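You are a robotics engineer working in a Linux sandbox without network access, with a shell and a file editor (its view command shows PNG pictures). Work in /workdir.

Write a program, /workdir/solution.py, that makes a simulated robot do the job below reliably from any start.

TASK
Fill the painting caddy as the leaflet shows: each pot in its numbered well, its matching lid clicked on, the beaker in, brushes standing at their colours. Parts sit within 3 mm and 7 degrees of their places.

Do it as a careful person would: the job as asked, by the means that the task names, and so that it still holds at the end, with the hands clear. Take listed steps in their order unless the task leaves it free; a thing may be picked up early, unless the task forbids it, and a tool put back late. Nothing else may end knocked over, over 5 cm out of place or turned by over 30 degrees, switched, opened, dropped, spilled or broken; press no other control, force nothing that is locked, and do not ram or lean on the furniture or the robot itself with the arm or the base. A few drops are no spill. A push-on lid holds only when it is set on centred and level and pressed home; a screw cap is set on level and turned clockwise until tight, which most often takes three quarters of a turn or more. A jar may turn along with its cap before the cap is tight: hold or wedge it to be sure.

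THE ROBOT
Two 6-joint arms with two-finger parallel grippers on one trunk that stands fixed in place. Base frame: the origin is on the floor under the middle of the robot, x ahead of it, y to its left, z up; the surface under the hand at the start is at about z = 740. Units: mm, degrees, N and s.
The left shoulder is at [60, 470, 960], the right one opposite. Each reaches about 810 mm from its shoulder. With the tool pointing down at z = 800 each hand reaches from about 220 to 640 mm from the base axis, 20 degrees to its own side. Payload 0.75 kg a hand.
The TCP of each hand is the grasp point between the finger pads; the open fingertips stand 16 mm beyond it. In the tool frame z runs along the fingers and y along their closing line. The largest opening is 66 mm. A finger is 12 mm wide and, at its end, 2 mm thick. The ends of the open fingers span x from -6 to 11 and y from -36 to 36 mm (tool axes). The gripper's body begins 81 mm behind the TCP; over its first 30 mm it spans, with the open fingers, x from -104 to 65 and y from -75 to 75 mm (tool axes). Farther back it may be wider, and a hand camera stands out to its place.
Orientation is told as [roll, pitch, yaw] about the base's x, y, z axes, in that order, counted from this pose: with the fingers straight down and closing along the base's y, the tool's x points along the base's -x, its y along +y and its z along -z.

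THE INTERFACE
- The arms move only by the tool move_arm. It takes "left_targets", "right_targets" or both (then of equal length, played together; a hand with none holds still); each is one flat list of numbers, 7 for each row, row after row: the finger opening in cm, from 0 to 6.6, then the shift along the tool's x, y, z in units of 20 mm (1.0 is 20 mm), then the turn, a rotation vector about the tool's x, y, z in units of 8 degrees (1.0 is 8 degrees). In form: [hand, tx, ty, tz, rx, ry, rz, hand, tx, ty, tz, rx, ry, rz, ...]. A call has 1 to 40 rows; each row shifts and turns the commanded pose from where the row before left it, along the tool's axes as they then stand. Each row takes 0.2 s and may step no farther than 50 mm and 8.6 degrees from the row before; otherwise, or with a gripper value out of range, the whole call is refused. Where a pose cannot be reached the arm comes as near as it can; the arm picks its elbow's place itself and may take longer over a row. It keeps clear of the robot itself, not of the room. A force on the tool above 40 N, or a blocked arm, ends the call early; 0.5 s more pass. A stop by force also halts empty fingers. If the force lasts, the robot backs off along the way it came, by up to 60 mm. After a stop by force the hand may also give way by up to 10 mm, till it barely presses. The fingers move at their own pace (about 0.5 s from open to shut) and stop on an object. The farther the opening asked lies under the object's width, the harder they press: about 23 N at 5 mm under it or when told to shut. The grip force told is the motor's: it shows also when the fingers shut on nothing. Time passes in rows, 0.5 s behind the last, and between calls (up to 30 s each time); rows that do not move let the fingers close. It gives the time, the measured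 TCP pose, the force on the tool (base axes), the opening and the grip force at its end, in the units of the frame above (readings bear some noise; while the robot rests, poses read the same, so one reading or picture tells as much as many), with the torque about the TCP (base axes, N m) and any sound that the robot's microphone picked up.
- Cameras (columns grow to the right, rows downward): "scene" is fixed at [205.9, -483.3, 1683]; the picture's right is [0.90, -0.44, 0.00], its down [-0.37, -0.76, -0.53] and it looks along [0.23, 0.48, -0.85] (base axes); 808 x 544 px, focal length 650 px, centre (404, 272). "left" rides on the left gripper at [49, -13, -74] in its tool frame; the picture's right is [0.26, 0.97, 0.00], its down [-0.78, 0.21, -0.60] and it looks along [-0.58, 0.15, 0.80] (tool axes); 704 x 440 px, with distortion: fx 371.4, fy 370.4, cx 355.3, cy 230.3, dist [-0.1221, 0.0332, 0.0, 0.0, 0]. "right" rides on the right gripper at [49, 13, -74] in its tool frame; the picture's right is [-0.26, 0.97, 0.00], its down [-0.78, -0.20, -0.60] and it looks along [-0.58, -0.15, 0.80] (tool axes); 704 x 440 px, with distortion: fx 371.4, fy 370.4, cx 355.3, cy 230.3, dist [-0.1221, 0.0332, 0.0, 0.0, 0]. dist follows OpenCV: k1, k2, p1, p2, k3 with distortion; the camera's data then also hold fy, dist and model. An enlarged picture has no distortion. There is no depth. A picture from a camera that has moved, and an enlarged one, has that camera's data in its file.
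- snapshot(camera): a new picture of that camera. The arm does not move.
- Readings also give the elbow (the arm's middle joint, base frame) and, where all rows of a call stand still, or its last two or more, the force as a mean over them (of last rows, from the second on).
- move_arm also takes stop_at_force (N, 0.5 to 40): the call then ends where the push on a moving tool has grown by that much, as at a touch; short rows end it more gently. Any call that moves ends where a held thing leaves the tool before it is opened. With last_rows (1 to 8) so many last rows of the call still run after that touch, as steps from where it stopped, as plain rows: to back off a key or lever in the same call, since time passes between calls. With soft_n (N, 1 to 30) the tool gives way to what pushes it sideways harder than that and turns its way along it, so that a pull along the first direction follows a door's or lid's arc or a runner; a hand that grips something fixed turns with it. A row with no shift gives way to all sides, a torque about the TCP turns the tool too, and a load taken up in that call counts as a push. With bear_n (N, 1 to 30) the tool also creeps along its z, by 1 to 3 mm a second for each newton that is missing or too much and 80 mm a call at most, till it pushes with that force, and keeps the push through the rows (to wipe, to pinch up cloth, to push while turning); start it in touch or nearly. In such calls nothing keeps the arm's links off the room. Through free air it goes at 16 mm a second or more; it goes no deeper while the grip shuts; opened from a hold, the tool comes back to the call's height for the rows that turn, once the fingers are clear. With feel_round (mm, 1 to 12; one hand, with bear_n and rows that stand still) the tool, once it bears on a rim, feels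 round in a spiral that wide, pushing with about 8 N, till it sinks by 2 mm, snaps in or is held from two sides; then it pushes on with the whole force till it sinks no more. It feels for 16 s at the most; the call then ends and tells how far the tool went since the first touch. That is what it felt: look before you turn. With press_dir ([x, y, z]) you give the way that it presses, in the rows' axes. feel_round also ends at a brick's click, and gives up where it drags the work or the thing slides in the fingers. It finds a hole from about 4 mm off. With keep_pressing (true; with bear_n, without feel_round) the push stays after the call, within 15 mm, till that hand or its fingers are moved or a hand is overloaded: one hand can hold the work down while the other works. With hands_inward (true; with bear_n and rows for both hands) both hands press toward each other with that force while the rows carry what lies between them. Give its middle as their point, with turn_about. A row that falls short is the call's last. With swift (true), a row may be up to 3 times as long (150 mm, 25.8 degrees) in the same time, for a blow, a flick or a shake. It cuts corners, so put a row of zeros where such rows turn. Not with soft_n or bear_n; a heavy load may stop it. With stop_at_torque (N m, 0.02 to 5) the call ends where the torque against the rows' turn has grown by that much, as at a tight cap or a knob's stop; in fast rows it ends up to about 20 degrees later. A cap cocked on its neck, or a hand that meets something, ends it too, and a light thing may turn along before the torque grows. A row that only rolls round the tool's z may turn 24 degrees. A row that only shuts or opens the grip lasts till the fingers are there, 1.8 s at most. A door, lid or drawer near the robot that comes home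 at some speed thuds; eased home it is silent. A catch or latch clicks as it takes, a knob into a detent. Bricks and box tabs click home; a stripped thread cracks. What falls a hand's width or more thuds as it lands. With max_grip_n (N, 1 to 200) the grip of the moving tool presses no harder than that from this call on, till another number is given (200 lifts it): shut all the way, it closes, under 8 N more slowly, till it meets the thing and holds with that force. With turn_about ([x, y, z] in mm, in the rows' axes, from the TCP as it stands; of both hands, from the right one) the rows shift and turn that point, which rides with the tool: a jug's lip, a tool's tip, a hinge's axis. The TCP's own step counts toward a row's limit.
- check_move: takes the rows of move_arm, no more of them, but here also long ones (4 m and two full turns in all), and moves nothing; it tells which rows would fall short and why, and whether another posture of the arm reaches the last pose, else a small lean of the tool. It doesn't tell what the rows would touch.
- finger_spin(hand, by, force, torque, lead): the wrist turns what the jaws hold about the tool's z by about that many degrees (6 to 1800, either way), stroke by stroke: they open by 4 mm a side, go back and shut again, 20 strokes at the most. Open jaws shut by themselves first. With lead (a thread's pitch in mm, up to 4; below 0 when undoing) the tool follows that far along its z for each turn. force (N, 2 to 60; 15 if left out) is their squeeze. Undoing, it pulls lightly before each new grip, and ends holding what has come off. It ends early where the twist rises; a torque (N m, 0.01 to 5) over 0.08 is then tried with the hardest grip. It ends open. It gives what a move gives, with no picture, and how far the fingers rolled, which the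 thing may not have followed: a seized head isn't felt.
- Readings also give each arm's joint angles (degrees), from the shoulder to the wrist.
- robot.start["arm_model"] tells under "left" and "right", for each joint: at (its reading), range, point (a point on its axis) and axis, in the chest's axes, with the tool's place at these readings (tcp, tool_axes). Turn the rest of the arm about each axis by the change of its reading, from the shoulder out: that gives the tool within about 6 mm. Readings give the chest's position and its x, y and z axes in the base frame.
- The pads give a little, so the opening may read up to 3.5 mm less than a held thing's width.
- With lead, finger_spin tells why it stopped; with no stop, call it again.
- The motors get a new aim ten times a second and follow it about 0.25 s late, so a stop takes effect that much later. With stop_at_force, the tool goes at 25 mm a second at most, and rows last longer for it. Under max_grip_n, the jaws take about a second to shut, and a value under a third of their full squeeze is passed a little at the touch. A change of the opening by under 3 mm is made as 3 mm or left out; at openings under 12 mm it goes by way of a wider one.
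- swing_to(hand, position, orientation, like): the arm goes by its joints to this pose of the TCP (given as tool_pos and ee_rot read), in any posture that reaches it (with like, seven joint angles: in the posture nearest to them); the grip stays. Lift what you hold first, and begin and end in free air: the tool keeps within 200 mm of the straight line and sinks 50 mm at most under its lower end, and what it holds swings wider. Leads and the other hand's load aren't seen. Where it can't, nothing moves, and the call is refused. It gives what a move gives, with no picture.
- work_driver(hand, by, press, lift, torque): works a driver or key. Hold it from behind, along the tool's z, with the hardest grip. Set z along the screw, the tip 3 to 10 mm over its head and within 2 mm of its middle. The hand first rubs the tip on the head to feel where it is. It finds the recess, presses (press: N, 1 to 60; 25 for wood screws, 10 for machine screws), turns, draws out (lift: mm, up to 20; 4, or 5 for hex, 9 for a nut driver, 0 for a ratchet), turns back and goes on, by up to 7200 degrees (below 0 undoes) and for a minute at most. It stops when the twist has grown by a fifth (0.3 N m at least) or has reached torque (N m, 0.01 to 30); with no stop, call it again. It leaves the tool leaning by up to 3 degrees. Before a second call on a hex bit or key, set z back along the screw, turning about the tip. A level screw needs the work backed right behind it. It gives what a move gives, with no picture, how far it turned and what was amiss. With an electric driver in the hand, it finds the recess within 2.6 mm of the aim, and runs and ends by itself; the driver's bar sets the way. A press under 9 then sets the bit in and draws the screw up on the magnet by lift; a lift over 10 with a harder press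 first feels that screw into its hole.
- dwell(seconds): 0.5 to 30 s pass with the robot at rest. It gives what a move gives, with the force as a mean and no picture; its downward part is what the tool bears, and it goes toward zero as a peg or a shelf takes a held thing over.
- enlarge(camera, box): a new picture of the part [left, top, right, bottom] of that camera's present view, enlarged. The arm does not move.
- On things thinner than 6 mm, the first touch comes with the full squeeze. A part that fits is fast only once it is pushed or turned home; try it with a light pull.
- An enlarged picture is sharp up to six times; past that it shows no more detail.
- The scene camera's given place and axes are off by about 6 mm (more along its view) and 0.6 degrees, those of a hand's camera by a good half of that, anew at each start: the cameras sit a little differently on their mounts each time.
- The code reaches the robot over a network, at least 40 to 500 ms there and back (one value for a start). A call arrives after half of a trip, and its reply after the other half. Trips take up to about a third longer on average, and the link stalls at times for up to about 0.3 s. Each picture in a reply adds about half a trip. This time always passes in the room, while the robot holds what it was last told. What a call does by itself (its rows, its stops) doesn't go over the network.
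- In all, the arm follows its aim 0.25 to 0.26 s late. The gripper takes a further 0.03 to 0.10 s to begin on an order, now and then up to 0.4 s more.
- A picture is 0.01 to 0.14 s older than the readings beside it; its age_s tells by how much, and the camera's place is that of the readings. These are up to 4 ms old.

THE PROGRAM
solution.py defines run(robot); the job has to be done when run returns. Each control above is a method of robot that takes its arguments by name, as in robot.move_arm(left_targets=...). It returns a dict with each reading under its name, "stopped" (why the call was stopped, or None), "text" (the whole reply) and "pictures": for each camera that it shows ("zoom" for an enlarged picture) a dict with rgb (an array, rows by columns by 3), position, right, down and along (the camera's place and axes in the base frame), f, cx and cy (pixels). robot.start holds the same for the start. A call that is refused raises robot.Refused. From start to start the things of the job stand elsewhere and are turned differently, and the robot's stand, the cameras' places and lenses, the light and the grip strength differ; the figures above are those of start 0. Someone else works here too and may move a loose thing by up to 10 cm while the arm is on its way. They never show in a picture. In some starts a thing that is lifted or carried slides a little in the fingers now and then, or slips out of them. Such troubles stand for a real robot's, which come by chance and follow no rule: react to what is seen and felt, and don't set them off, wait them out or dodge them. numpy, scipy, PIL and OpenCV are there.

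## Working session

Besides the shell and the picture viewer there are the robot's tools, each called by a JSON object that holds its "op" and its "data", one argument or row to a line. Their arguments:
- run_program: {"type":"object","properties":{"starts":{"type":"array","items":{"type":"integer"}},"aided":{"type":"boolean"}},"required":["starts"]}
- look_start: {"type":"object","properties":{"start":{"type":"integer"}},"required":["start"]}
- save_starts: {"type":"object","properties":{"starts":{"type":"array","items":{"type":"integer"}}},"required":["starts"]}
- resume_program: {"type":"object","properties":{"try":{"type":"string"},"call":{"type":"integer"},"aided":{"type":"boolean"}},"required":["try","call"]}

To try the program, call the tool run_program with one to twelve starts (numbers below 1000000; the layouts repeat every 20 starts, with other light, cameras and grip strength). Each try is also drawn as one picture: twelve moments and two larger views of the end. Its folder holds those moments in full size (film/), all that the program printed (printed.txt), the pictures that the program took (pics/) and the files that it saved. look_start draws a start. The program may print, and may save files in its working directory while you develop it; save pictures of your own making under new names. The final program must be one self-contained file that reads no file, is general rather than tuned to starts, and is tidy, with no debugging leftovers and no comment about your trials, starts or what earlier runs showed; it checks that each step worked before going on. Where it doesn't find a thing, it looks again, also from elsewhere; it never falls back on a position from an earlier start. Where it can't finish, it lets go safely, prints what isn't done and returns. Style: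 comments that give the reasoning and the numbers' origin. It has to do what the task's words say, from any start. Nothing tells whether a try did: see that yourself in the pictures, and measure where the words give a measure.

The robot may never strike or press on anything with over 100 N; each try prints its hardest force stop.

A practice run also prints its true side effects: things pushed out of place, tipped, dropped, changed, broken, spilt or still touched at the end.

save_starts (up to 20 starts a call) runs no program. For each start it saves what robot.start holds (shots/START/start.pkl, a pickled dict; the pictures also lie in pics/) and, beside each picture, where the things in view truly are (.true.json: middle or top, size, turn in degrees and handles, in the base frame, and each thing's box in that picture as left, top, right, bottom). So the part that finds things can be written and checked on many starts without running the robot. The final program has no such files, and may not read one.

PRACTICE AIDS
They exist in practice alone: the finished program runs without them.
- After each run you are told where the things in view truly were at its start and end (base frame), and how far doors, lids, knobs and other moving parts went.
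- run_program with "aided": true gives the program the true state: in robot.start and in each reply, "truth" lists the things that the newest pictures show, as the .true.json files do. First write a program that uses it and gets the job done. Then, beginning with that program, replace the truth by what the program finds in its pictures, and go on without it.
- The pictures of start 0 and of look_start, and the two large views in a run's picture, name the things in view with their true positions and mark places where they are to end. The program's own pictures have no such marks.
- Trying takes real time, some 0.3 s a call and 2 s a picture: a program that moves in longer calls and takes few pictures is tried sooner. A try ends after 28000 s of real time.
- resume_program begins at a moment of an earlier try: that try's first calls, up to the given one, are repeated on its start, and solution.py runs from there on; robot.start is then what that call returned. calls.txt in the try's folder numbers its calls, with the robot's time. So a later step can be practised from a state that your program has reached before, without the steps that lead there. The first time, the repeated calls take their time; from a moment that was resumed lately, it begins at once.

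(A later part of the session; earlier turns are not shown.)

```bash
cd /workdir; wc -l src/*.py; cat src/10_geometry.py src/20_arm.py
```

```text
  113 src/10_geometry.py
  274 src/20_arm.py
  163 src/30_camera.py
  183 src/40_caddy.py
  255 src/50_things.py
   48 src/60_room.py
  223 src/70_cell.py
  348 src/80_job.py
  251 src/90_job.py
 1858 total
import itertools
import math

import cv2
import numpy as np

cv2.setNumThreads(1)
def log(*a): pass  #D
def mark(*a, **k): pass  #D

# ---------------------------------------------------------------- geometry
# Lengths are in mm and angles in degrees throughout.

TABLE = 740.0
UP = np.array([0.0, 0.0, 1.0])
DEG = math.pi / 180


def vec(*values):
    return np.array(values, float)


def norm(v):
    return float(np.linalg.norm(v))


def unit(v):
    return v / (np.linalg.norm(v, axis=-1, keepdims=True) + 1e-12)


def cross(a, b):
    return a[..., [1, 2, 0]] * b[..., [2, 0, 1]] - a[..., [2, 0, 1]] * b[..., [1, 2, 0]]


def turn(v):
    """The rotation matrix of a rotation vector."""
    return cv2.Rodrigues(np.asarray(v, float) * DEG)[0]


def turn_vector(R):
    return cv2.Rodrigues(np.ascontiguousarray(R))[0].ravel() / DEG


def rz(a):
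    c, s = math.cos(a * DEG), math.sin(a * DEG)
    return np.array([[c, -s, 0], [s, c, 0], [0, 0, 1]])


def ry(a):
    c, s = math.cos(a * DEG), math.sin(a * DEG)
    return np.array([[c, 0, s], [0, 1, 0], [-s, 0, c]])


def bearing(v):
    return math.degrees(math.atan2(v[1], v[0]))


def wrap(a):
    return (a + 180) % 360 - 180


def angle_between(a, b):
    return math.degrees(math.atan2(norm(cross(a, b)), float(a @ b)))


def aligning(a, b):
    """The shortest turn that takes direction a to direction b."""
    return turn(unit(cross(a, b)) * angle_between(a, b))


def ring(n):
    """n unit vectors round the z axis."""
    a = (np.arange(n) + 0.5) * 2 * math.pi / n
    return np.c_[np.cos(a), np.sin(a), np.zeros(n)]


class Pose:
    """A frame: its origin p and its axes, the columns of R."""

    def __init__(self, p=(0, 0, 0), R=None):
        self.p = np.array(p, float)
        self.R = np.eye(3) if R is None else R

    def __mul__(self, other):
        return Pose(self.out(other.p), self.R @ other.R)

    def out(self, points):
        return np.asarray(points, float) @ self.R.T + self.p

    def into(self, points):
        return (np.asarray(points, float) - self.p) @ self.R

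    def inverse(self):
        return Pose(-self.p @ self.R, self.R.T)

    def nudged(self, x):
        """Shifted by x[:3] and turned about its own origin by x[3:], both along the outer axes."""
        return Pose(self.p + x[:3], turn(x[3:]) @ self.R)

    def minus(self, other):
        return np.r_[self.p - other.p, turn_vector(self.R @ other.R.T)]

    def shifted(self, d):
        return Pose(self.p + d, self.R)

    @property
    def axis(self):
        return self.R[:, 2]


class Trouble(Exception):
    """A step has not worked; the caller may try it afresh."""


# ---------------------------------------------------------------- the arms
# Link lengths and joint ranges are those of robot.start["arm_model"]. Joints are counted as on
# the right arm: waist, shoulder, elbow, forearm roll, wrist pitch, wrist roll.

UPPER_ARM, FOREARM, HAND = vec(60, 0, 300), 300.0, 199.7
JOINT_LOW = vec(-175, -104, 12, -175, -105, -175)     # under 12 the elbow would bend backward
JOINT_HIGH = vec(175, 70, 178, 175, 126, 175)
FINGERS_DOWN = np.diag([-1.0, 1.0, -1.0])
OPEN = 66.0
STIFFNESS = vec(2, 4.3, 4.8, 1, 1.6, 0.5)             # N m a degree, measured by pressing on things


def camera_mount(sign):
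    """The nominal hand camera in the tool frame: columns right, down, along."""
    axes = np.array([[-0.2560 * sign, 0.9667, 0], [-0.7757, -0.2053 * sign, -0.5967],
                     [-0.5769, -0.1528 * sign, 0.8024]]).T
    u, _, v = np.linalg.svd(axes)
    return Pose((48.7, 12.85 * sign, -73.7), u @ v)


def chain(shoulder, q):
    """The tool's pose at joint angles q, each joint's axis, and a point on each axis."""
    waist = rz(q[0])
    forearm = waist @ ry(q[1] + q[2])
    rolled = forearm @ rz(q[3])
    R = rolled @ ry(q[4]) @ rz(q[5])
    elbow = shoulder + waist @ ry(q[1]) @ UPPER_ARM
    wrist = elbow + FOREARM * forearm[:, 2]
    axes = np.array([UP, waist[:, 1], waist[:, 1], forearm[:, 2], rolled[:, 1], R[:, 2]])
    return Pose(wrist + HAND * R[:, 2], R), axes, np.array([shoulder, shoulder, elbow, wrist, wrist, wrist])


def jacobian(point, axes, pivots):
    """Shift of a point (rows 0-2) and turn (rows 3-5) for one degree of each joint."""
    return np.vstack([cross(axes, point - pivots).T * DEG, axes.T])


class Arm:
    """One arm. Its methods deal in true joint angles and poses: readings plus calibrated offsets."""

    def __init__(self, robot, side):
        self.robot, self.side = robot, side
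        self.sign = 1 if side == "right" else -1
        self.shoulder = vec(60, -470 * self.sign, 960)
        self.offsets = np.zeros(6)
        self.mount = camera_mount(self.sign)
        self.opening = OPEN
        self.slip = np.zeros(6)             # the way each joint last moved
        self.band_gain = np.ones(6)
        self.clicked = False
        self.held = None                    # the thing in the fingers
        self.hold = None                    # its pose in the tool frame
        self.read(robot.start)
        self.command = self.q_read - self.droop(self.q_read)[0]

    def read(self, reply):
        """Joint angles are told to 0.1 degree only, a millimetre at the hand: the pose refines them."""
        told = np.array(reply[self.side + "_joint angles"], float)[[0, 1, 3, 4, 5, 6]]
        told[[0, 3, 5]] *= self.sign
        roll, pitch, yaw = reply[self.side + "_ee_rot"]
        pose = Pose(reply[self.side + "_tool_pos"], rz(yaw) @ ry(pitch) @ turn((roll, 0, 0)) @ FINGERS_DOWN)
        tool, axes, pivots = chain(self.shoulder, told)
        J = jacobian(tool.p, axes, pivots)
        self.q_read = told + np.linalg.solve(J.T @ J + np.eye(6), J.T @ pose.minus(tool))
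        self.width = reply[self.side + "_grip_width"]
        self.force = np.array(reply.get(self.side + "_mean force", reply[self.side + "_wrist_force"]), float)

    @property
    def q(self):
        return self.q_read + self.offsets

    def tool(self, q=None):
        return chain(self.shoulder, self.q if q is None else q)[0]

    def eye(self, q=None):
        return self.tool(q) * self.mount

    # ---- postures

    def joints(self, pose):
        """Joint angles for a pose of the tool, the elbow up; None if it is out of reach."""
        d = pose.out((0, 0, -HAND)) - self.shoulder
        out, span, upper = norm(d[:2]), norm(d), norm(UPPER_ARM)
        if out < 60 or not 100 < span < upper + FOREARM:
            return None
        line = math.degrees(math.atan2(out, d[2]))
        upper_angle = line - math.degrees(math.acos((span ** 2 + upper ** 2 - FOREARM ** 2) / (2 * span * upper)))
        fore_angle = line + math.degrees(math.acos((span ** 2 + FOREARM ** 2 - upper ** 2) / (2 * span * FOREARM)))
        shoulder = upper_angle - math.degrees(math.atan2(UPPER_ARM[0], UPPER_ARM[2]))
        wrist = (rz(bearing(d)) @ ry(fore_angle)).T @ pose.R
        roll = (bearing(wrist[:, 2]) + 90) % 180 - 90
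        wrist = rz(-roll) @ wrist
        return vec(bearing(d), shoulder, fore_angle - shoulder, roll,
                   bearing(wrist[[2, 0], 2]), bearing(wrist[1, [1, 0]]))

    def posture(self, point, lean, grip=(0, 0, 0), swing=0.0, roll=0.0):
        """Joint angles that put the tool's point `grip` at `point`. The tool leans away from the shoulder
        by `lean`, is turned about the vertical by `swing` and about its own axis by `roll`."""
        R = ry(180 - lean) @ rz(roll)
        d = point - self.shoulder
        aside = math.degrees(math.asin(np.clip((R @ grip)[1] / norm(d[:2]), -1, 1)))
        R = rz(bearing(d) - aside + swing) @ R
        return self.joints(Pose(point - R @ grip, R))

    def raised(self, q, height):
        """Posture q lifted to about that height by the shoulder alone, which is always within reach;
        the wrist keeps the tool's lean."""
        tool = self.tool(q)
        if tool.p[2] >= height:
            return q
        wrist = tool.out((0, 0, -HAND)) - self.shoulder
        high = min(wrist[2] + height - tool.p[2], 0.8 * norm(wrist))
        lifted = rz(bearing(wrist)) @ vec(math.sqrt(norm(wrist) ** 2 - high ** 2), 0, high)
        return self.solve(q, tool.shifted(lifted - wrist), free=0.1)

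    def solve(self, q, goal, grip=(0, 0, 0), free=1.0):
        """Joint angles near q that put the point `grip` where it is with the tool at `goal`, and turn
        the tool as there. With a small `free` the turn about the vertical matters little, as for round
        things; that spares the forearm wide swings where the wrist is nearly straight."""
        q, target = q.copy(), goal.out(grip)
        weight = vec(1, 1, 1, 2, 2, 2 * free)
        roll = q[3]
        for _ in range(25):
            tool, axes, pivots = chain(self.shoulder, q)
            point = tool.out(grip)
            J = jacobian(point, axes, pivots) * weight[:, None]
            error = np.r_[target - point, turn_vector(goal.R @ tool.R.T)] * weight
            H, g = J.T @ J + 1e-3 * np.eye(6), J.T @ error
            H[3, 3] += 0.01
            g[3] += 0.01 * (roll - q[3])
            step = np.linalg.solve(H, g)
            q += step * min(1.0, 12 / (abs(step).max() + 1e-9))
            if abs(step).max() < 0.005:
                break
        return q

    def spare(self, q):
        """How many degrees posture q stays inside the joints' ranges."""
        if q is None:
            return -99.0
        told = q - self.offsets
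        return float(min((told - JOINT_LOW).min(), (JOINT_HIGH - told).min(), (q[2] - JOINT_LOW[2]) / 3))

    def line(self, q, shift, grip=(0, 0, 0), step=6.0):
        """Postures along a straight shift of the tool from posture q, the end included."""
        start, n = self.tool(q), max(1, math.ceil(norm(shift) / step))
        path = []
        for i in range(1, n + 1):
            q = self.solve(q, start.shifted(np.asarray(shift, float) * i / n), grip, free=0.3)
            path.append(q)
        return path

    def sweep(self, q0, q1, step=40.0):
        """Postures from q0 to q1, joint by joint, easing in and out so that a load is not jolted."""
        tools = [self.tool(q0 + (q1 - q0) * t) for t in np.linspace(0, 1, 5)]
        moves = np.array([b.minus(a) for a, b in zip(tools, tools[1:])])
        rows = 4 * max(np.linalg.norm(moves[:, :3], axis=1).max() / step,
                       np.linalg.norm(moves[:, 3:], axis=1).max() / 7.5)
        n = math.ceil(rows) + (2 if rows > 1 else 0)
        pace = np.minimum(1, np.minimum(np.arange(1, n + 1), np.arange(n, 0, -1)) / 3)
        return [q0 + (q1 - q0) * t for t in np.cumsum(pace) / pace.sum()] if n else [q1]

    # ---- driving soft joints

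    def droop(self, q):
        """How far each joint sags beyond its command, and half the width of its friction band.
        Both were measured in slow to-and-fro moves; they grow with the links' level reach."""
        upper = norm(UPPER_ARM) * math.sin((q[1] + 11.3) * DEG)
        fore = FOREARM * math.sin((q[1] + q[2]) * DEG)
        tool, axes, _ = chain(self.shoulder, q)
        hand = HAND * axes @ cross(UP, tool.axis)
        sag = vec(0, 0.0033 * upper + 0.0018 * fore, 0.0017 * fore, 0, 0, 0) + vec(0, 0.0009, 0.0005, 0.003, 0.002, 0) * hand
        band = vec(0.27, 0.27, 0.27, 0.17, 0.15, 0.2) + 0.42 * abs(sag)
        return sag, band * self.band_gain

    def lead(self, q, force, grip):
        """What to add to the commands at posture q for the point `grip` to push with `force`."""
        tool, axes, pivots = chain(self.shoulder, q)
        return jacobian(tool.out(grip), axes, pivots)[:3].T @ force / DEG / 1000 / STIFFNESS

    def follow(self, path, opening=None, touching=False, lead=0.0):
        """Pass through the postures, a row each. A joint trails its command by its friction band,
        so the command leads by as much in the way the joint is going. `lead` adds to every command."""
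        if opening is not None:
            self.opening = opening
        start, last, commands = self.q_read, self.q_read, []
        for q in path:
            q = q - self.offsets
            sag, band = self.droop(q)
            moving = abs(q - last) > 0.025
            self.slip = np.where(moving, np.sign(q - last), self.slip)
            last = np.where(moving, q, last)
            commands.append(q - sag + band * self.slip + lead)
        self.send(commands + commands[-1:])
        if not touching:
            self.learn(start, self.slip)

    def learn(self, start, slip):
        """Rows are relative, so the command is known only by reckoning. A joint that has just slid lies
        at the edge of its friction band, which tells where its command really is."""
        sag, band = self.droop(self.q_read)
        slid = (self.q_read - start) * slip > 0.08
        miss = self.q_read - sag + band * slip - self.command
        outside = np.sign(miss) * np.maximum(0, abs(self.q_read - sag - self.command) - band - 0.1)
        self.command = self.command + np.where(slid, 0.5 * miss, 0.7 * outside)
        self.band_gain = np.clip(self.band_gain - 0.08 * slid * np.clip(miss * slip / band, -1, 1), 0.5, 1.6)

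    def send(self, commands):
        """Play joint commands as rows within the limits of 50 mm and 8.6 degrees."""
        rows, q = [], self.command
        pose = chain(self.shoulder, q)[0]
        for goal in commands:
            goal = np.clip(goal, JOINT_LOW + 0.3, JOINT_HIGH - 0.3)
            move = chain(self.shoulder, goal)[0].minus(pose)
            n = max(1, math.ceil(max(norm(move[:3]) / 45, norm(move[3:]) / 8)))
            for i in range(1, n + 1):
                there = chain(self.shoulder, q + (goal - q) * i / n)[0]
                rows.append([self.opening / 10, *(pose.into(there.p) / 20), *(turn_vector(pose.R.T @ there.R) / 8)])
                pose = there
            q = goal
        self.command = q
        for i in range(0, len(rows), 40):
            reply = self.robot.move_arm(**{self.side + "_targets": [float(v) for row in rows[i:i + 40] for v in row]})
            self.read(reply)
            self.clicked |= any(sound in str(reply.get("heard")) for sound in ("snap", "click"))
            if reply.get("heard") or reply["stopped"] or "reach" in reply["text"]: log("HEARD", reply.get("heard"), "STOP", reply["stopped"], [l for l in reply["text"].splitlines() if "reach" in l])  #D
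            if reply["stopped"] or "out of reach" in reply["text"]:
                # The robot has set its command back to about where the arm stands.
                self.command = self.q_read - self.droop(self.q_read)[0]
                self.slip = np.zeros(6)
                raise Trouble(reply["stopped"] or "out of reach")

    def shift(self, by, grip=(0, 0, 0), step=12.0, **how):
        self.follow(self.line(self.q, by, grip, step), **how)

    def relax(self):
        """Take all push out of the commands, so that the hand does not jump when it lets go."""
        self.send([self.q_read - self.droop(self.q_read)[0]])

    def set_fingers(self, opening):
        """A row that only works the grip lasts till the fingers are there."""
        self.opening = opening
        self.send([self.command])

    def settle(self, q, grip=(0, 0, 0), within=0.7, tries=6, weight=(1, 1, 1)):
        """Trim the point `grip` to where posture q has it; give what is left of the error."""
        goal = self.tool(q)
        for attempt in range(tries + 1):
            tool, axes, pivots = chain(self.shoulder, self.q)
            error = goal.out(grip) - tool.out(grip)
            tilt = turn_vector(goal.R @ tool.R.T)
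            if attempt == tries or (norm(error * weight) < within and norm(tilt[:2]) < 1.2):
                return error
            if norm(tilt[:2]) > 1.0 or norm(error) > 6:
                step = self.solve(self.q, goal, grip, free=0.1) - self.q
            else:
                # The wrist's small joints move in jerks; the three large ones do the fine work.
                J = jacobian(tool.out(grip), axes, pivots)[:3, :3]
                step = np.r_[np.linalg.solve(J.T @ J + 0.3 * np.eye(3), J.T @ error), 0, 0, 0]
            self.creep(step)

    def creep(self, step):
        """A small step: a joint going on its way needs just that step, one turning back crosses its band."""
        start = self.q_read
        sag, band = self.droop(start)
        way = np.where(abs(step) > 0.025, np.sign(step), 0)
        ahead = (self.command + sag - start) * way
        lead = np.where(way == self.slip, np.clip(ahead, band - 0.1, band + 0.3), band - 0.05)
        command = np.where(way != 0, start + step - sag + lead * way, self.command)
        self.slip = np.where(way != 0, way, self.slip)
        self.send([command])
        self.learn(start, way)
```

```bash
cd /workdir; cat src/30_camera.py src/40_caddy.py
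```

```text
# ---------------------------------------------------------------- pictures

def finger_corners(width, side, back):
    """A finger's section `back` mm behind its tip. It is a wedge, as measured in the hand's pictures."""
    x = (-1.0 - 0.352 * back, 8.8 + 0.203 * back)
    y = (width / 2 + 0.096 * back, width / 2 + 2.2 + 0.425 * back)
    return np.array([[a, side * b, 16 - back] for a in x for b in y])


class View:
    """One picture, with the pose of its camera in the base frame."""

    def __init__(self, picture, pose):
        self.pose = pose
        self.rgb = cv2.GaussianBlur(np.asarray(picture["rgb"], np.float32), (0, 0), 0.8)
        self.size = vec(*self.rgb.shape[1::-1])
        self.focal = vec(picture["f"], picture.get("fy", picture["f"]))
        self.centre = vec(picture["cx"], picture["cy"])
        self.k = np.asarray(picture.get("dist", (0, 0)), float)[:2]
        self.hidden = np.zeros(self.rgb.shape[:2], np.uint8)

    def project(self, points, pose=None):
        c = (pose or self.pose).into(points)
        xy = np.clip(c[..., :2] / np.maximum(c[..., 2:], 1.0), -3, 3)
        r2 = (xy ** 2).sum(-1, keepdims=True)
        return self.centre + self.focal * xy * (1 + self.k[0] * r2 + self.k[1] * r2 ** 2)

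    def sample(self, pixels, image=None, outside=None):
        pixels = np.asarray(pixels, np.float32)
        grid = pixels if pixels.ndim == 3 else pixels.reshape(1, -1, 2)
        mode = cv2.BORDER_REPLICATE if outside is None else cv2.BORDER_CONSTANT
        values = cv2.remap(self.rgb if image is None else image, grid, None, cv2.INTER_LINEAR,
                           borderMode=mode, borderValue=outside or 0)
        return values if pixels.ndim == 3 else values[0]

    def clear(self, pixels):
        """Whether the pixels lie in the picture and are not covered by the hand."""
        return self.sample(pixels, self.hidden, outside=255) == 0

    def colours(self, points):
        """The colours at those of the points that are in sight, and which these are."""
        if not len(points):
            return np.zeros((0, 3)), np.zeros(0, bool)
        pixels = self.project(points)
        shown = self.clear(pixels)
        return self.sample(pixels)[shown], shown

    def hide(self, points, pose=None, margin=3):
        """Cover the hull of some points."""
        hull = cv2.convexHull(np.round(self.project(points, pose)).astype(np.int32))
        cv2.fillConvexPoly(self.hidden, hull, 255)
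        cv2.polylines(self.hidden, [hull], True, 255, 2 * margin)

    def hide_fingers(self, mount, width):
        for side in (1, -1):
            for back in range(0, 70, 10):
                self.hide(np.vstack([finger_corners(width, side, b) for b in (back, back + 10)]), mount)
            # From 50 mm behind the tip the finger widens into its root.
            root = [(x, side * (width / 2 + y), z) for x in (-22, 23) for y in (4, 42) for z in (-37, -62)]
            self.hide(np.array(root, float), mount)

    def plan(self, centre, half, step, pose=None):
        """The picture as seen from above on the level plane through `centre`: colours, what is
        visible, and the point at each cell."""
        x, y = (np.arange(-h, h + step / 2, step) for h in half)
        points = centre + np.stack(np.broadcast_arrays(x[:, None], y[None, :], 0.0), -1)
        pixels = self.project(points, pose)
        ahead = (pose or self.pose).into(points)[..., 2] > 20
        return self.sample(pixels), self.clear(pixels) & ahead, points


def brightness(rgb):
    return rgb @ np.float32([0.3, 0.5, 0.2])


def darker(profiles):
    """Edge strength where the picture darkens along the profiles, as a share of its brightness."""
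    light = brightness(profiles)
    return -2 * np.gradient(light, axis=1) / (light.mean(1, keepdims=True) + 12)


def paler(profiles):
    """Edge strength where the picture turns white along the profiles: its weakest channel rises."""
    return 2 * np.gradient(profiles.min(2), axis=1) / (profiles.max(2).mean(1, keepdims=True) + 12)


def changing(profiles):
    """Edge strength for any change of colour."""
    return 1.3 * np.linalg.norm(np.gradient(profiles, axis=1), axis=2) / (profiles.max(2).mean(1, keepdims=True) + 12)


def find_edges(view, pixels, normals, reach, strength):
    """The best edge within `reach` pixels along each normal: found or not, and its pixel."""
    s = np.arange(-reach - 0.5, reach + 0.75, 0.5)
    along = pixels[:, None] + s[None, :, None] * normals[:, None]
    edge = strength(view.sample(along))
    peak = (edge[:, 1:-1] >= edge[:, :-2]) & (edge[:, 1:-1] >= edge[:, 2:])
    score = edge[:, 1:-1] * peak * view.clear(along)[:, 1:-1] * np.exp(-0.5 * (s[1:-1] / reach) ** 2)
    k, i = score.argmax(1) + 1, np.arange(len(pixels))
    a, b, c = edge[i, k - 1], edge[i, k], edge[i, k + 1]
    offset = s[k] + 0.25 * np.clip((a - c) / np.minimum(a - 2 * b + c, -1e-6), -2, 2)
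    return score.max(1) > 0.02, pixels + offset[:, None] * normals


class Fit:
    """A pose fitted to edges: how many of the model's visible points agree, and the information matrix."""

    def __init__(self, pose, agree, visible, information):
        self.pose, self.agree, self.visible, self.information = pose, agree, visible, information
        self.share = agree / max(visible, 1)


def fit_edges(views, pose, outline, spread, reaches, prior=None):
    """Fit a body's pose to its edges in the views.

    outline(pose, view) gives edge points and tangents in the base frame and the kind of edge to look
    for; seen from the camera, the body's inside is left of the tangent. `spread` is how far the pose is
    expected to be from `prior` (shift and turn along the base axes)."""
    prior, hold = prior or pose, np.diag(1 / np.asarray(spread, float) ** 2)
    agree, visible, information = 0, 0, np.zeros((6, 6))
    for reach in reaches:
        matches, visible = [], 0
        for view in views:
            points, tangents, strength = outline(pose, view)
            pixels = view.project(points)
            normals = unit(view.project(points + 0.1 * tangents) - pixels)[:, ::-1] * (1, -1)
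            shown = view.clear(pixels) & (view.pose.into(points)[:, 2] > 15)
            found, at = find_edges(view, pixels, normals, reach, strength)
            visible += int(shown.sum())
            found &= shown
            matches.append((view, pose.into(points[found]), at[found], normals[found]))
        if sum(len(m[1]) for m in matches) < 8:
            return Fit(pose, 0, visible, np.zeros((6, 6)))
        for _ in range(3):
            misses, slopes = [], []
            for view, body, at, normals in matches:
                points = pose.out(body)
                pixels = view.project(points)
                slope = np.stack([((view.project(points + 0.01 * e) - pixels) * normals).sum(1) * 100
                                  for e in np.eye(3)], 1)
                misses.append(((at - pixels) * normals).sum(1))
                slopes.append(np.c_[slope, cross(points - pose.p, slope) * DEG])
            miss, J = np.concatenate(misses), np.vstack(slopes)
            # Edges are found to about 0.3 pixel, but neighbours share their errors: count each as 1.
            weight = 1 / (1 + (miss / max(0.5, reach / 4)) ** 2)
            information = (J.T * weight) @ J
            pose = pose.nudged(np.linalg.solve(information + hold, J.T @ (weight * miss) + hold @ prior.minus(pose)))
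        agree = int((abs(miss) < 1.0).sum())
    return Fit(pose, agree, visible, information)


def finger_outline(width):
    """The three edges of each finger that stand out against the background, in the tool frame."""
    points, tangents = [], []
    for side in (1, -1):
        tip, mid, far = (finger_corners(width, side, back) for back in (0, 22, 40))
        for a, b, n in ((mid[3], tip[3], 12), (tip[2], tip[0], 6), (tip[0], far[0], 12)):
            points.append(a + np.linspace(0.12, 0.88, n)[:, None] * (b - a))
            tangents.append(np.tile(unit(b - a) * side, (n, 1)))
    points, tangents = np.vstack(points), np.vstack(tangents)
    return lambda pose, view: (pose.out(points), tangents @ pose.R.T, darker)


# ---------------------------------------------------------------- the caddy
# Its frame lies on the table under its middle: x runs from well 1 to well 4, y from the row 5-8 to the
# row 1-4. All sizes were measured in enlarged pictures.

PLATE = vec(160, 75, 30)                    # half length, half width, height
BLOCK_LOW, BLOCK_HIGH = vec(72, 22, 30), vec(160, 70, 48)
WELLS = [vec(-128 + 56 * i, y, PLATE[2]) for y in (42, -26) for i in range(4)]
BEAKER_WELL = vec(116, -30, PLATE[2])
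HOLES = [vec(86 + 30 * i, 52, BLOCK_HIGH[2]) for i in range(3)]
DOTS = [hole - (0, 19, 0) for hole in HOLES]
WELL_DEPTH, HOLE_DEPTH = 14.0, 30.0        # as felt
WELL_RADIUS, BEAKER_WELL_RADIUS, HOLE_RADIUS, DOT_RADIUS = 16.5, 24.5, 4.8, 6.9


def caddy_edges(eye):
    """The caddy's edges as seen from `eye`, in its frame: points, tangents, and which are painted dots."""
    points, tangents, dots = [], [], []

    def circle(centre, radius, chamfer, depth, n):
        # The dark inside begins at the chamfer's lower edge, unless its upper edge hides that.
        out = ring(n)
        upper = centre + (radius + chamfer) * out
        hides = ((eye - upper) * out).sum(1) * depth > (eye - upper)[:, 2] * chamfer
        points.append(np.where(hides[:, None], upper, centre + radius * out - depth * UP))
        tangents.append(cross(UP, out))
        dots.extend([depth == 0] * n)

    def border(corners, z):
        for a, b in zip(corners, corners[1:]):
            a, b = vec(*a, z), vec(*b, z)
            n = int(norm(b - a) / 5)
            points.append(a + (np.arange(n)[:, None] + 0.5) / n * (b - a))
            tangents.append(np.tile(unit(b - a), (n, 1)))
            dots.extend([False] * n)

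    for well in WELLS:
        circle(well, WELL_RADIUS, 0.85, 1.25, 28)
    circle(BEAKER_WELL, BEAKER_WELL_RADIUS, 0.9, 1.25, 40)
    for hole, dot in zip(HOLES, DOTS):
        circle(hole, HOLE_RADIUS, 1.4, 1.4, 12)
        circle(dot, DOT_RADIUS, 0, 0, 14)
    (x, y, z), (x0, y0, _), (x1, y1, z1) = PLATE, BLOCK_LOW, BLOCK_HIGH
    border([(x, y0), (x, -y), (-x, -y), (-x, y), (x0, y)], z)
    border([(x0, y0), (x0, y1), (x1, y1), (x1, y0), (x0, y0)], z1)
    return np.vstack(points), np.vstack(tangents), np.array(dots)


def behind_block(points, eye):
    """Whether the line of sight to each point passes through the brush block."""
    d = eye - points
    d[abs(d) < 1e-6] = 1e-6
    t = np.stack([(BLOCK_LOW + 0.3 - points) / d, (BLOCK_HIGH - (0.3, 0.3, 2.0) - points) / d])
    return np.maximum(t.min(0).max(1), 0) < t.max(0).min(1)


def behind_cylinder(points, eye, foot, radius, height):
    """Whether the line of sight to each point passes through an upright cylinder."""
    d, c = eye - points, foot - points
    rise = np.maximum(d[:, 2], 1e-3)
    nearest = (c[:, :2] * d[:, :2]).sum(1) / ((d[:, :2] ** 2).sum(1) + 1e-9)
    low, high = np.maximum(c[:, 2] / rise, 0), np.minimum((c[:, 2] + height) / rise, 1)
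    t = np.clip(nearest, low, np.maximum(low, high))
    return (high > low) & (np.linalg.norm(t[:, None] * d[:, :2] - c[:, :2], axis=1) < radius)


def caddy_outline(covers=()):
    """The caddy's outline for fit_edges, less what the upright cylinders `covers` hide."""
    def outline(pose, view):
        eye = pose.into(view.pose.p)
        points, tangents, dots = caddy_edges(eye)
        shown = ~behind_block(points, eye)
        points = pose.out(points)
        for foot, radius, height in covers:
            shown &= ~behind_cylinder(points, view.pose.p, foot, radius + 1.5, height + 1)
        dots = dots[shown, None]
        return points[shown], tangents[shown] @ pose.R.T, lambda p: np.where(dots, changing(p), darker(p))
    return outline


def search_caddy(view, near, doubt, covers=()):
    """Find the caddy within 140 mm and 36 degrees of the pose `near`. The camera may be tilted by
    `doubt` degrees more or less than it is thought to be."""
    step, guesses = 2.5, []
    points, tangents, dots = caddy_edges(vec(0, 0, 1e4))
    flat = ~dots & (points[:, 2] < PLATE[2] + 1)
    points, inward = points[flat], cross(UP, tangents[flat])
    tilts = [(a, b, 0) for a in (-doubt, 0, doubt) for b in (-doubt, 0, doubt)] if doubt else [(0, 0, 0)]
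    for tilt, rise in itertools.product(tilts, (-10, 10) if doubt else (0,)):
        eye = view.pose.nudged(vec(0, 0, rise, *tilt))
        rgb, seen, cells = view.plan(near.p + PLATE[2] * UP, (320, 320), step, eye)
        light = cv2.GaussianBlur(np.log(brightness(rgb) + 12), (0, 0), 1.3)
        slope = np.dstack(np.gradient(light))
        slope *= (cv2.erode(seen.astype(np.uint8), np.ones((5, 5))) / (np.linalg.norm(slope, axis=2) + 0.04))[..., None]
        for yaw in bearing(near.R[:, 0]) + np.arange(-36, 37, 4):
            pattern = np.zeros((145, 145, 2), np.float32)
            cell = np.round((points @ rz(yaw).T)[:, :2] / step).astype(int) + 72
            pattern[cell[:, 0], cell[:, 1]] = -(inward @ rz(yaw).T)[:, :2]
            _, best, _, (j, i) = cv2.minMaxLoc(cv2.matchTemplate(slope.astype(np.float32), pattern, cv2.TM_CCORR))
            found = Pose(cells[i + 72, j + 72] - PLATE[2] * UP, rz(yaw))
            guesses.append((best, view.pose * eye.inverse() * found))
    guesses.sort(key=lambda g: -g[0])
    fits = [fit_edges([view], pose, caddy_outline(covers), (30, 30, 30, 5, 5, 5), (10, 8, 6, 4, 3, 2))
            for _, pose in guesses[:8]]
    return max(fits, key=lambda f: f.agree)


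# ---------------------------------------------------------------- self-calibration

class Calibration:
    """The readings are some degrees off, nearly all of it by a fixed offset in each joint and in each
    camera's mount. The caddy is a body of known shape, so every picture of it measures the camera's true
    pose. All such pictures together give the offsets, the mounts and the caddy's place by least squares.

    Unknowns: for each arm 6 joint offsets and 6 for the mount; then x, y, z and turn of the caddy for
    each spell in which it has stood still."""

    # Expected sizes of the offsets, and of the mount's shift and turn (the task's figures).
    ARM_SPREAD = vec(1.5, 1.5, 2, 3, 3, 3, 3, 3, 4, 0.3, 0.3, 0.3)
    # What fixed offsets do not explain of a camera's pose: play and flex.
    POSE_NOISE = vec(0.45, 0.45, 0.45, 0.08, 0.08, 0.08)

    def __init__(self, arms):
        self.arms, self.sights, self.finger_sights = arms, [], []
        self.x = np.zeros(12 * len(arms))

    @property
    def caddy(self):
        return self.caddy_at(len(self.x) - 4)

    def caddy_at(self, k):
        return Pose(self.x[k:k + 3], rz(self.x[k + 3]))

    def caddy_moved(self, pose):
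        self.x = np.r_[self.x, pose.p[:2], TABLE, bearing(pose.R[:, 0])]

    def add_fingers(self, arm, fit):
        """`fit` is the tool's pose as the camera shows it, with the camera at arm.mount."""
        self.finger_sights.append((arm, fit.pose.inverse() * arm.mount, self.as_camera(fit, arm.mount)))
        self.adjust()

    def add_caddy(self, arm, view, fit):
        spread = np.linalg.inv(self.as_camera(fit, view.pose) + 1e-6 * np.eye(6)) + np.diag(self.POSE_NOISE ** 2)
        self.sights.append((arm, arm.q_read, len(self.x) - 4, fit.pose.inverse() * view.pose, np.linalg.inv(spread)))
        self.adjust()

    @staticmethod
    def as_camera(fit, camera):
        """The information on a body's pose, restated for the pose of the camera that sees it."""
        A = np.eye(6)
        A[:3, 3:] = cross(np.eye(3), fit.pose.p - camera.p).T * DEG
        return A.T @ fit.information @ A

    def adjust(self):
        for _ in range(3):
            n, x = len(self.x), self.x
            spread = np.r_[np.tile(self.ARM_SPREAD, len(self.arms)), np.tile((1e3, 1e3, 0.3, 1e3), n // 4)][:n]
            usual = np.where(spread > 100, x, np.where(np.arange(n) < 12 * len(self.arms), 0, TABLE))
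            H, g = np.diag(spread ** -2.0), (usual - x) / spread ** 2

            def add(J, miss, information):
                information = information / (1 + miss @ information @ miss / 25)     # outliers count less
                H[:] += J.T @ information @ J
                g[:] += J.T @ information @ miss

            for arm, mount, information in self.finger_sights:
                k, J = 12 * self.arms.index(arm), np.zeros((6, n))
                J[:, k + 6:k + 12] = np.eye(6)
                add(J, mount.minus(arm.mount), information)
            for arm, q_read, spell, seen, information in self.sights:
                k, J = 12 * self.arms.index(arm), np.zeros((6, n))
                tool, axes, pivots = chain(arm.shoulder, q_read + arm.offsets)
                eye, caddy = tool * arm.mount, self.caddy_at(spell)
                J[:, k:k + 6] = jacobian(eye.p, axes, pivots)
                J[:3, k + 6:k + 9] = J[3:, k + 9:k + 12] = tool.R
                J[:3, spell:spell + 3] = -np.eye(3)
                J[:, spell + 3] = -np.r_[cross(UP, eye.p - caddy.p) * DEG, UP]
                add(J, (caddy * seen).minus(eye), information)
            self.x = x + np.linalg.solve(H, g)
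            for k, arm in enumerate(self.arms):
                arm.offsets = self.x[12 * k:12 * k + 6]
                arm.mount = camera_mount(arm.sign).nudged(self.x[12 * k + 6:12 * k + 12])
```

```bash
cd /workdir; cat src/50_things.py src/60_room.py
```

```text
# ---------------------------------------------------------------- the things

# The leaflet's colours for wells 1 to 8, and for the brush holes from the left.
PAINTS = ("yellow", "orange", "red", "pink", "purple", "blue", "green", "black")
HANDLES = ("teal", "white", "orange")
HUES = {"yellow": 51, "orange": 24, "red": 0, "pink": 318, "purple": 267, "blue": 216, "green": 147, "teal": 183}
NEAR, FAR, RIM = (0.12, 1), (-1, -0.35), (-0.15, 1)     # how a wall must face the camera to show an edge


class Shape:
    """A round thing, its foot at the origin.

    rings: radius, height, where the edge shows, and +1 if it is white within, -1 if without, else 0.
    side:  radius and height at both ends of the wall, and +1 if it is white.
    mouth: the radius of the circle by which its top is found.
    patch: radius and height of a ring on which its colour is read."""

    def __init__(self, name, radius, height, mouth, patch, rings, side):
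        self.name, self.radius, self.height, self.mouth, self.patch = name, radius, height, mouth, patch
        self.rings, self.side = rings, side

    def outline(self, covers=(), sunk=0.0):
        """The outline for fit_edges, less what lies under the height `sunk` or behind the `covers`."""
        def outline(pose, view):
            eye, parts = pose.into(view.pose.p), []
            out = ring(48)
            for radius, z, (low, high), white in self.rings:
                points = radius * out + z * UP
                facing = (unit(eye - points) * out).sum(1)
                shown = (facing > low) & (facing < high)
                parts.append((points[shown], cross(UP, out[shown]) * (white or 1), white))
            r0, z0, r1, z1, white = self.side
            touch = (r0 + (r1 - r0) * (eye[2] - z0) / (z1 - z0)) / max(norm(eye[:2]), 1)
            for sign in (1, -1) if touch < 0.4 else ():
                out = rz(bearing(eye) + sign * math.degrees(math.acos(touch)))[:, 0]
                a, b = r0 * out + z0 * UP, r1 * out + z1 * UP
                t = (np.arange(z0 + 1.5, z1 - 1, 2.5)[:, None] - z0) / (z1 - z0)
                parts.append((a + t * (b - a), np.tile(unit(b - a) * sign, (len(t), 1)), white))
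            points, tangents = (np.vstack([part[i] for part in parts]) for i in (0, 1))
            white = np.concatenate([np.full(len(part[0]), part[2] != 0) for part in parts])
            shown = points[:, 2] >= sunk
            points = pose.out(points)
            for foot, radius, height in covers:
                shown &= ~behind_cylinder(points, view.pose.p, foot, radius + 1, height + 1)
            white = white[shown, None]
            return points[shown], tangents[shown] @ pose.R.T, lambda p: np.where(white, paler(p), changing(p))
        return outline

    def fit(self, views, pose, spread, off, covers=(), sunk=0.0):
        """Fit its pose, which may be `off` mm from `pose`."""
        scale = views[0].focal[0] / norm(pose.out((0, 0, self.height / 2)) - views[0].pose.p)
        reaches = [max(2, round(off * scale * share)) for share in (1, 0.7, 0.45, 0.3, 0.2)] + [2]
        return fit_edges(views, pose, self.outline(covers, sunk), spread, reaches)


# Sizes measured in enlarged pictures. A pot has a coloured body, a white neck and paint 3 mm under its rim.
POT = Shape("pot", 16, 36, 14.0, (5, 34),
            [(14.55, 36, FAR, 1), (13.7, 36, RIM, -1), (16, 28, (-0.1, 1), 1), (16, 1.3, NEAR, 0)], (16, 2, 16, 27, 0))
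LID = Shape("lid", 18, 11, 17.8, (11, 11),
            [(17.75, 10.6, (-1, 0), 0), (18.05, 10.2, (0, 1), 0), (18.05, 0, NEAR, 0)], (18.05, 0, 18.05, 10, 0))
BEAKER = Shape("beaker", 26, 70, 25.2, (12, 70),
               [(26, 70, (-1, -0.05), 1), (24, 70, NEAR, -1), (23.5, 0.5, NEAR, 1)], (23.5, 0, 26, 70, 1))


def edge_votes(view, centre, half, step, faint):
    """The edges on the level plane through `centre`, whatever the colours: for each cell a complex number
    with twice the angle of the edge's normal. Its size nears 1 for contrasts well over `faint`."""
    rgb, seen, cells = view.plan(centre, (half, half), step)
    logs = cv2.GaussianBlur(np.log(rgb + 15), (0, 0), 0.7)
    slope = np.gradient(logs, axis=0) + 1j * np.gradient(logs, axis=1)
    seen = cv2.erode(seen.astype(np.uint8), np.ones((3, 3))).astype(np.float32)
    return (slope ** 2).sum(2) / ((abs(slope) ** 2).sum(2) + faint ** 2) * seen, seen, cells


def offsets(reach, step):
    """The cells of a square pattern, as complex offsets from its middle."""
    n = np.arange(-math.ceil(reach / step), math.ceil(reach / step) + 1)
    return (n[:, None] + 1j * n) * step + 1e-9


def matched(image, pattern):
    return cv2.filter2D(image.astype(np.float32), -1, pattern, borderType=cv2.BORDER_CONSTANT)


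def peaks(score, least):
    """The cells where a score is highest in its neighbourhood, best first."""
    found = np.argwhere((score > least) & (score >= cv2.dilate(score, np.ones((9, 9)))))
    return sorted(map(tuple, found), key=lambda cell: -score[cell])


def circles(view, centre, half, radius):
    """Middles of circles of that radius, best first. The table's straight grain cancels out in them."""
    votes, seen, cells = edge_votes(view, centre, half, 1.5, 0.05)
    offset = offsets(radius + 3, 1.5)
    band = np.exp(-0.5 * (abs(offset) - radius) ** 2)
    band /= band.sum()
    pattern, shown = band * (offset / abs(offset)) ** 2, matched(seen, band)
    score = (matched(votes.real, pattern.real) + matched(votes.imag, pattern.imag)) / np.maximum(shown, 0.8)
    return [cells[cell] for cell in peaks(score * (shown > 0.6), 0.33)]


def hue_saturation_value(rgb):
    rgb = np.asarray(rgb, np.float32)
    return np.moveaxis(cv2.cvtColor(rgb.reshape(1, -1, 3), cv2.COLOR_RGB2HSV).reshape(rgb.shape), -1, 0)


def paint_of(rgb):
    """Which paint a colour is, or None. Light and glare change a paint's brightness but hardly its hue."""
    hue, saturation, value = hue_saturation_value(rgb)
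    if saturation < 0.3 and value < 140:
        return "black"
    paint = min(PAINTS[:7], key=lambda name: abs(wrap(hue - HUES[name])))
    palest = {"pink": 0.05, "yellow": 0.4, "orange": 0.55}.get(paint, 0.3)      # the wood's is 0.3 to 0.55
    return paint if abs(wrap(hue - HUES[paint])) < 25 and saturation > palest else None


def handle_of(rgb):
    """Which handle's colour this is, or None."""
    hue, saturation, value = hue_saturation_value(rgb)
    if saturation < 0.2:
        return "white" if value > 115 else None
    if abs(hue - HUES["teal"]) < 25:
        return "teal"
    return "orange" if 10 < hue < 38 and saturation > 0.45 and value > 120 else None


def colour_of(view, shape, pose):
    """The colour of a thing that is thought to be at `pose`; None if it does not look like one."""
    points = np.arange(10, 115, 4)[:, None] * UP if shape is BRUSH else ring(24) * shape.patch[0] + shape.patch[1] * UP
    colours = view.colours(pose.out(points))[0]
    if len(colours) < 8:
        return None
    colour = np.median(colours, 0)
    if shape is BRUSH:
        return handle_of(colour)
    if shape is LID:
        # A pot's top is a circle too, but has a white rim. Apart from a slope of the light, a lid's top is
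        # even to 12 %, a pot's uneven by 25 % or more.
        points = np.vstack([ring(2 * radius) * radius for radius in (4, 8, 11, 13, 15)]) + shape.height * UP
        colours, shown = view.colours(pose.out(points))
        logs, slope = np.log(colours + 40), points[shown]
        uneven = abs(logs - slope @ np.linalg.lstsq(slope, logs, rcond=None)[0]).max(1)
        return paint_of(colour) if np.percentile(uneven, 95) < 0.18 else None
    # Under the rim, pots and the beaker are white.
    out = ring(24)
    points = (shape.mouth + 1) * out + (shape.height - 4) * UP
    wall = view.colours(pose.out(points[(unit(pose.into(view.pose.p) - points) * out).sum(1) > 0.2]))[0]
    if len(wall) > 2 and hue_saturation_value(np.median(wall, 0))[1] > 0.35:
        return None
    return paint_of(colour) if shape is POT else "white"


def spot_round(view, shape, centre, half, covers=()):
    """Upright things of a shape with their feet near `centre`, as (colour, fit)."""
    for top in circles(view, centre + shape.height * UP, half, shape.mouth)[:24]:
        fit = shape.fit([view], Pose(top - shape.height * UP), (4, 4, 1, 0.2, 0.2, 0.01), 2.5, covers)
        if fit.share > (0.78 if shape is LID else 0.62) and fit.agree > 36:
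            colour = colour_of(view, shape, fit.pose)
            if colour:
                yield colour, fit


class Brush(Shape):
    """Its z axis runs from the handle's end to the bristles."""

    # Radii along it, measured in enlarged pictures. The painted handle ends at 122 mm.
    ALONG = vec(0, 0.5, 1, 2, 3, 34, 60, 96, 122, 142, 146, 160)
    RADII = vec(2.4, 3.2, 3.6, 4.15, 4.45, 4.5, 6.5, 6.5, 3.8, 3.2, 3.7, 0.3)

    def __init__(self):
        super().__init__("brush", 6.5, 160, None, None, None, None)

    def outline(self, covers=(), sunk=0.0):
        def outline(pose, view):
            eye = pose.into(view.pose.p)
            s = np.arange(4.5, 140, 3.0)
            radius = np.interp(s, self.ALONG, self.RADII)
            slope = (np.interp(s + 0.1, self.ALONG, self.RADII) - radius) * 10
            aside = unit(cross(UP, eye))
            points = [s[:, None] * UP + sign * radius[:, None] * aside for sign in (1, -1)]
            tangents = [sign * UP + slope[:, None] * aside for sign in (1, -1)]
            # The rounded end: its outermost point in each direction across the line of sight.
            down = unit(cross(aside, eye)) * -np.sign(cross(aside, eye)[2])
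            for angle in np.radians(np.arange(-60, 61, 10)):
                out = math.cos(angle) * down + math.sin(angle) * aside
                k = np.argmax(self.ALONG[:5] * out[2] + self.RADII[:5] * norm(out[:2]))
                points.append([self.ALONG[k] * UP + self.RADII[k] * unit(out * (1, 1, 0))])
                tangents.append([unit(cross(eye, out))])
            # Where the paint ends.
            out = np.array([rz(bearing(eye) + angle)[:, 0] for angle in range(-45, 46, 15)])
            points.append(3.7 * out + 122 * UP)
            tangents.append(cross(UP, out))
            points, tangents = np.vstack(points), np.vstack(tangents)
            shown = points[:, 2] > sunk - 0.1
            points = pose.out(points)
            for foot, radius, height in covers:
                shown &= ~behind_cylinder(points, view.pose.p, foot, radius + 1, height + 1)
            return points[shown], tangents[shown] @ pose.R.T, changing
        return outline


BRUSH = Brush()
RACK_HEIGHT = 16.0          # of a brush's axis over the table


def lying(end, direction):
    """The pose of a brush that lies with its handle's end at `end`, pointing that way."""
    return Pose(end, rz(direction) @ ry(90))


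def spot_brushes(view, centre, half):
    """Lying brushes with their axes at the height of `centre`, as (colour, fit). A handle shows as two
    edges side by side that are stronger than what runs beside them, as the table's grain does."""
    votes, _, cells = edge_votes(view, centre, half, 2.0, 0.15)
    scores, directions = [], range(0, 180, 4)
    for direction in directions:
        heading = np.exp(1j * direction * DEG)
        offset = offsets(60, 2.0) / heading
        running, sides = -(votes / heading ** 2).real, []
        for across in (offset.imag, -offset.imag):
            edge, beside = (np.exp(-0.5 * ((across - at) / 1.3) ** 2) * (abs(offset.real) < 56) for at in (5.5, 11.5))
            sides.append(matched(running, edge / edge.sum() - beside / beside.sum()))
        scores.append(np.minimum(*sides))
    found = []
    for cell in peaks(np.max(scores, 0), 0.15)[:10]:
        middle, direction = cells[cell], directions[np.argmax([score[cell] for score in scores])]
        if any(norm(pose.into(middle)[:2]) < 8 for pose in found):
            continue
        # The handle is nearly the same both ways round; only the fitted edges tell its ends apart.
        fits = [BRUSH.fit([view], lying(middle - (61 + more) * rz(way)[:, 0], way), (8, 8, 1.5, 0.5, 0.5, 4), 4)
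                for way in (direction, direction + 180) for more in (0, 12, -12)]
        fit = max(fits, key=lambda f: f.agree)
        colour = colour_of(view, BRUSH, fit.pose)
        if fit.share > 0.72 and colour:
            fits = [BRUSH.fit([view], fit.pose.shifted(more * fit.pose.axis), (8, 8, 1.5, 0.5, 0.5, 4), 2)
                    for more in (0, 4, -4, 8, -8)]
            fit = max(fits, key=lambda f: f.agree)
            if fit.share > 0.85 and fit.agree > 65:
                found.append(fit.pose)
                yield colour, fit


class Thing:
    def __init__(self, shape, colour, place):
        self.shape, self.colour = shape, colour
        self.place = place          # where its foot belongs, in the caddy's frame
        self.pose = None            # where it was last seen or put
        self.seen_from = math.inf   # from how far
        self.placed = False
        self.lies_at = RACK_HEIGHT  # for a brush: the height of its axis over the table

    def __str__(self):
        return f"{self.colour} {self.shape.name}"


# ---------------------------------------------------------------- keeping clear

def hand_points(arm, opening):
    """Points on the outside of the hand, in the tool frame; the first 32 are on the slim part of the fingers."""
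    points = [finger_corners(opening, side, back) for back in (0, 9, 19, 30, 40, 50) for side in (1, -1)]
    points.append([(x, side * (opening / 2 + y), z) for x in (-22, 23) for y in (6, 42) for z in (-37, -62)
                   for side in (1, -1)])
    points.append([(x, y, -81) for x in (-25, 25) for y in range(-75, 76, 15)])                    # the rail
    points.append([(x, 13 * arm.sign + y, z) for x, z in ((42, -62), (57, -69), (66, -82), (55, -110))
                   for y in (-10, 0, 10)])                                                         # the camera
    points.append([(x, y, z) for x in (-45, -65, -85, -104) for y in (-22, 0, 22) for z in (-81, -111)])  # a box
    points.append([(x, y, z) for x in (-35, 35) for y in (-35, 0, 35) for z in (-140, -200)])      # the wrist
    return np.vstack(points).astype(float)


def body_points(shape):
    if shape is BRUSH:
        return np.vstack([ring(4) * np.interp(s, BRUSH.ALONG, BRUSH.RADII) + s * UP for s in range(0, 161, 10)])
    return np.vstack([ring(12) * shape.radius + z * UP for z in (0, shape.height)] + [vec(0, 0, 0)])


class Room:
    """What stands on the table, as upright cylinders (foot, radius, height) and boxes (frame, low, high)."""

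    def __init__(self, cylinders, boxes):
        self.cylinders, self.boxes = cylinders, boxes

    def gap(self, points, table=True):
        """How far the nearest of the points is from anything; below 0 it is inside."""
        gap = points[:, 2].min() - TABLE if table else 999.0
        for foot, radius, height in self.cylinders:
            d = points - foot
            gap = min(gap, np.maximum(np.hypot(d[:, 0], d[:, 1]) - radius, d[:, 2] - height).min())
        for frame, low, high in self.boxes:
            d = frame.into(points)
            gap = min(gap, np.maximum((low - d)[:, :2].max(1), (d - high).max(1)).min())
        return float(gap)

    def gap_along(self, arm, path, points):
        """The least gap of points that ride with the tool along a path of postures."""
        path = path[:1] + [a + (b - a) * t for a, b in zip(path, path[1:]) for t in (1 / 3, 2 / 3, 1)]
        return self.gap(np.vstack([arm.tool(q).out(points) for q in path]))


def caddy_boxes(caddy):
    return [(caddy, -PLATE, PLATE), (caddy, BLOCK_LOW, BLOCK_HIGH)]
```

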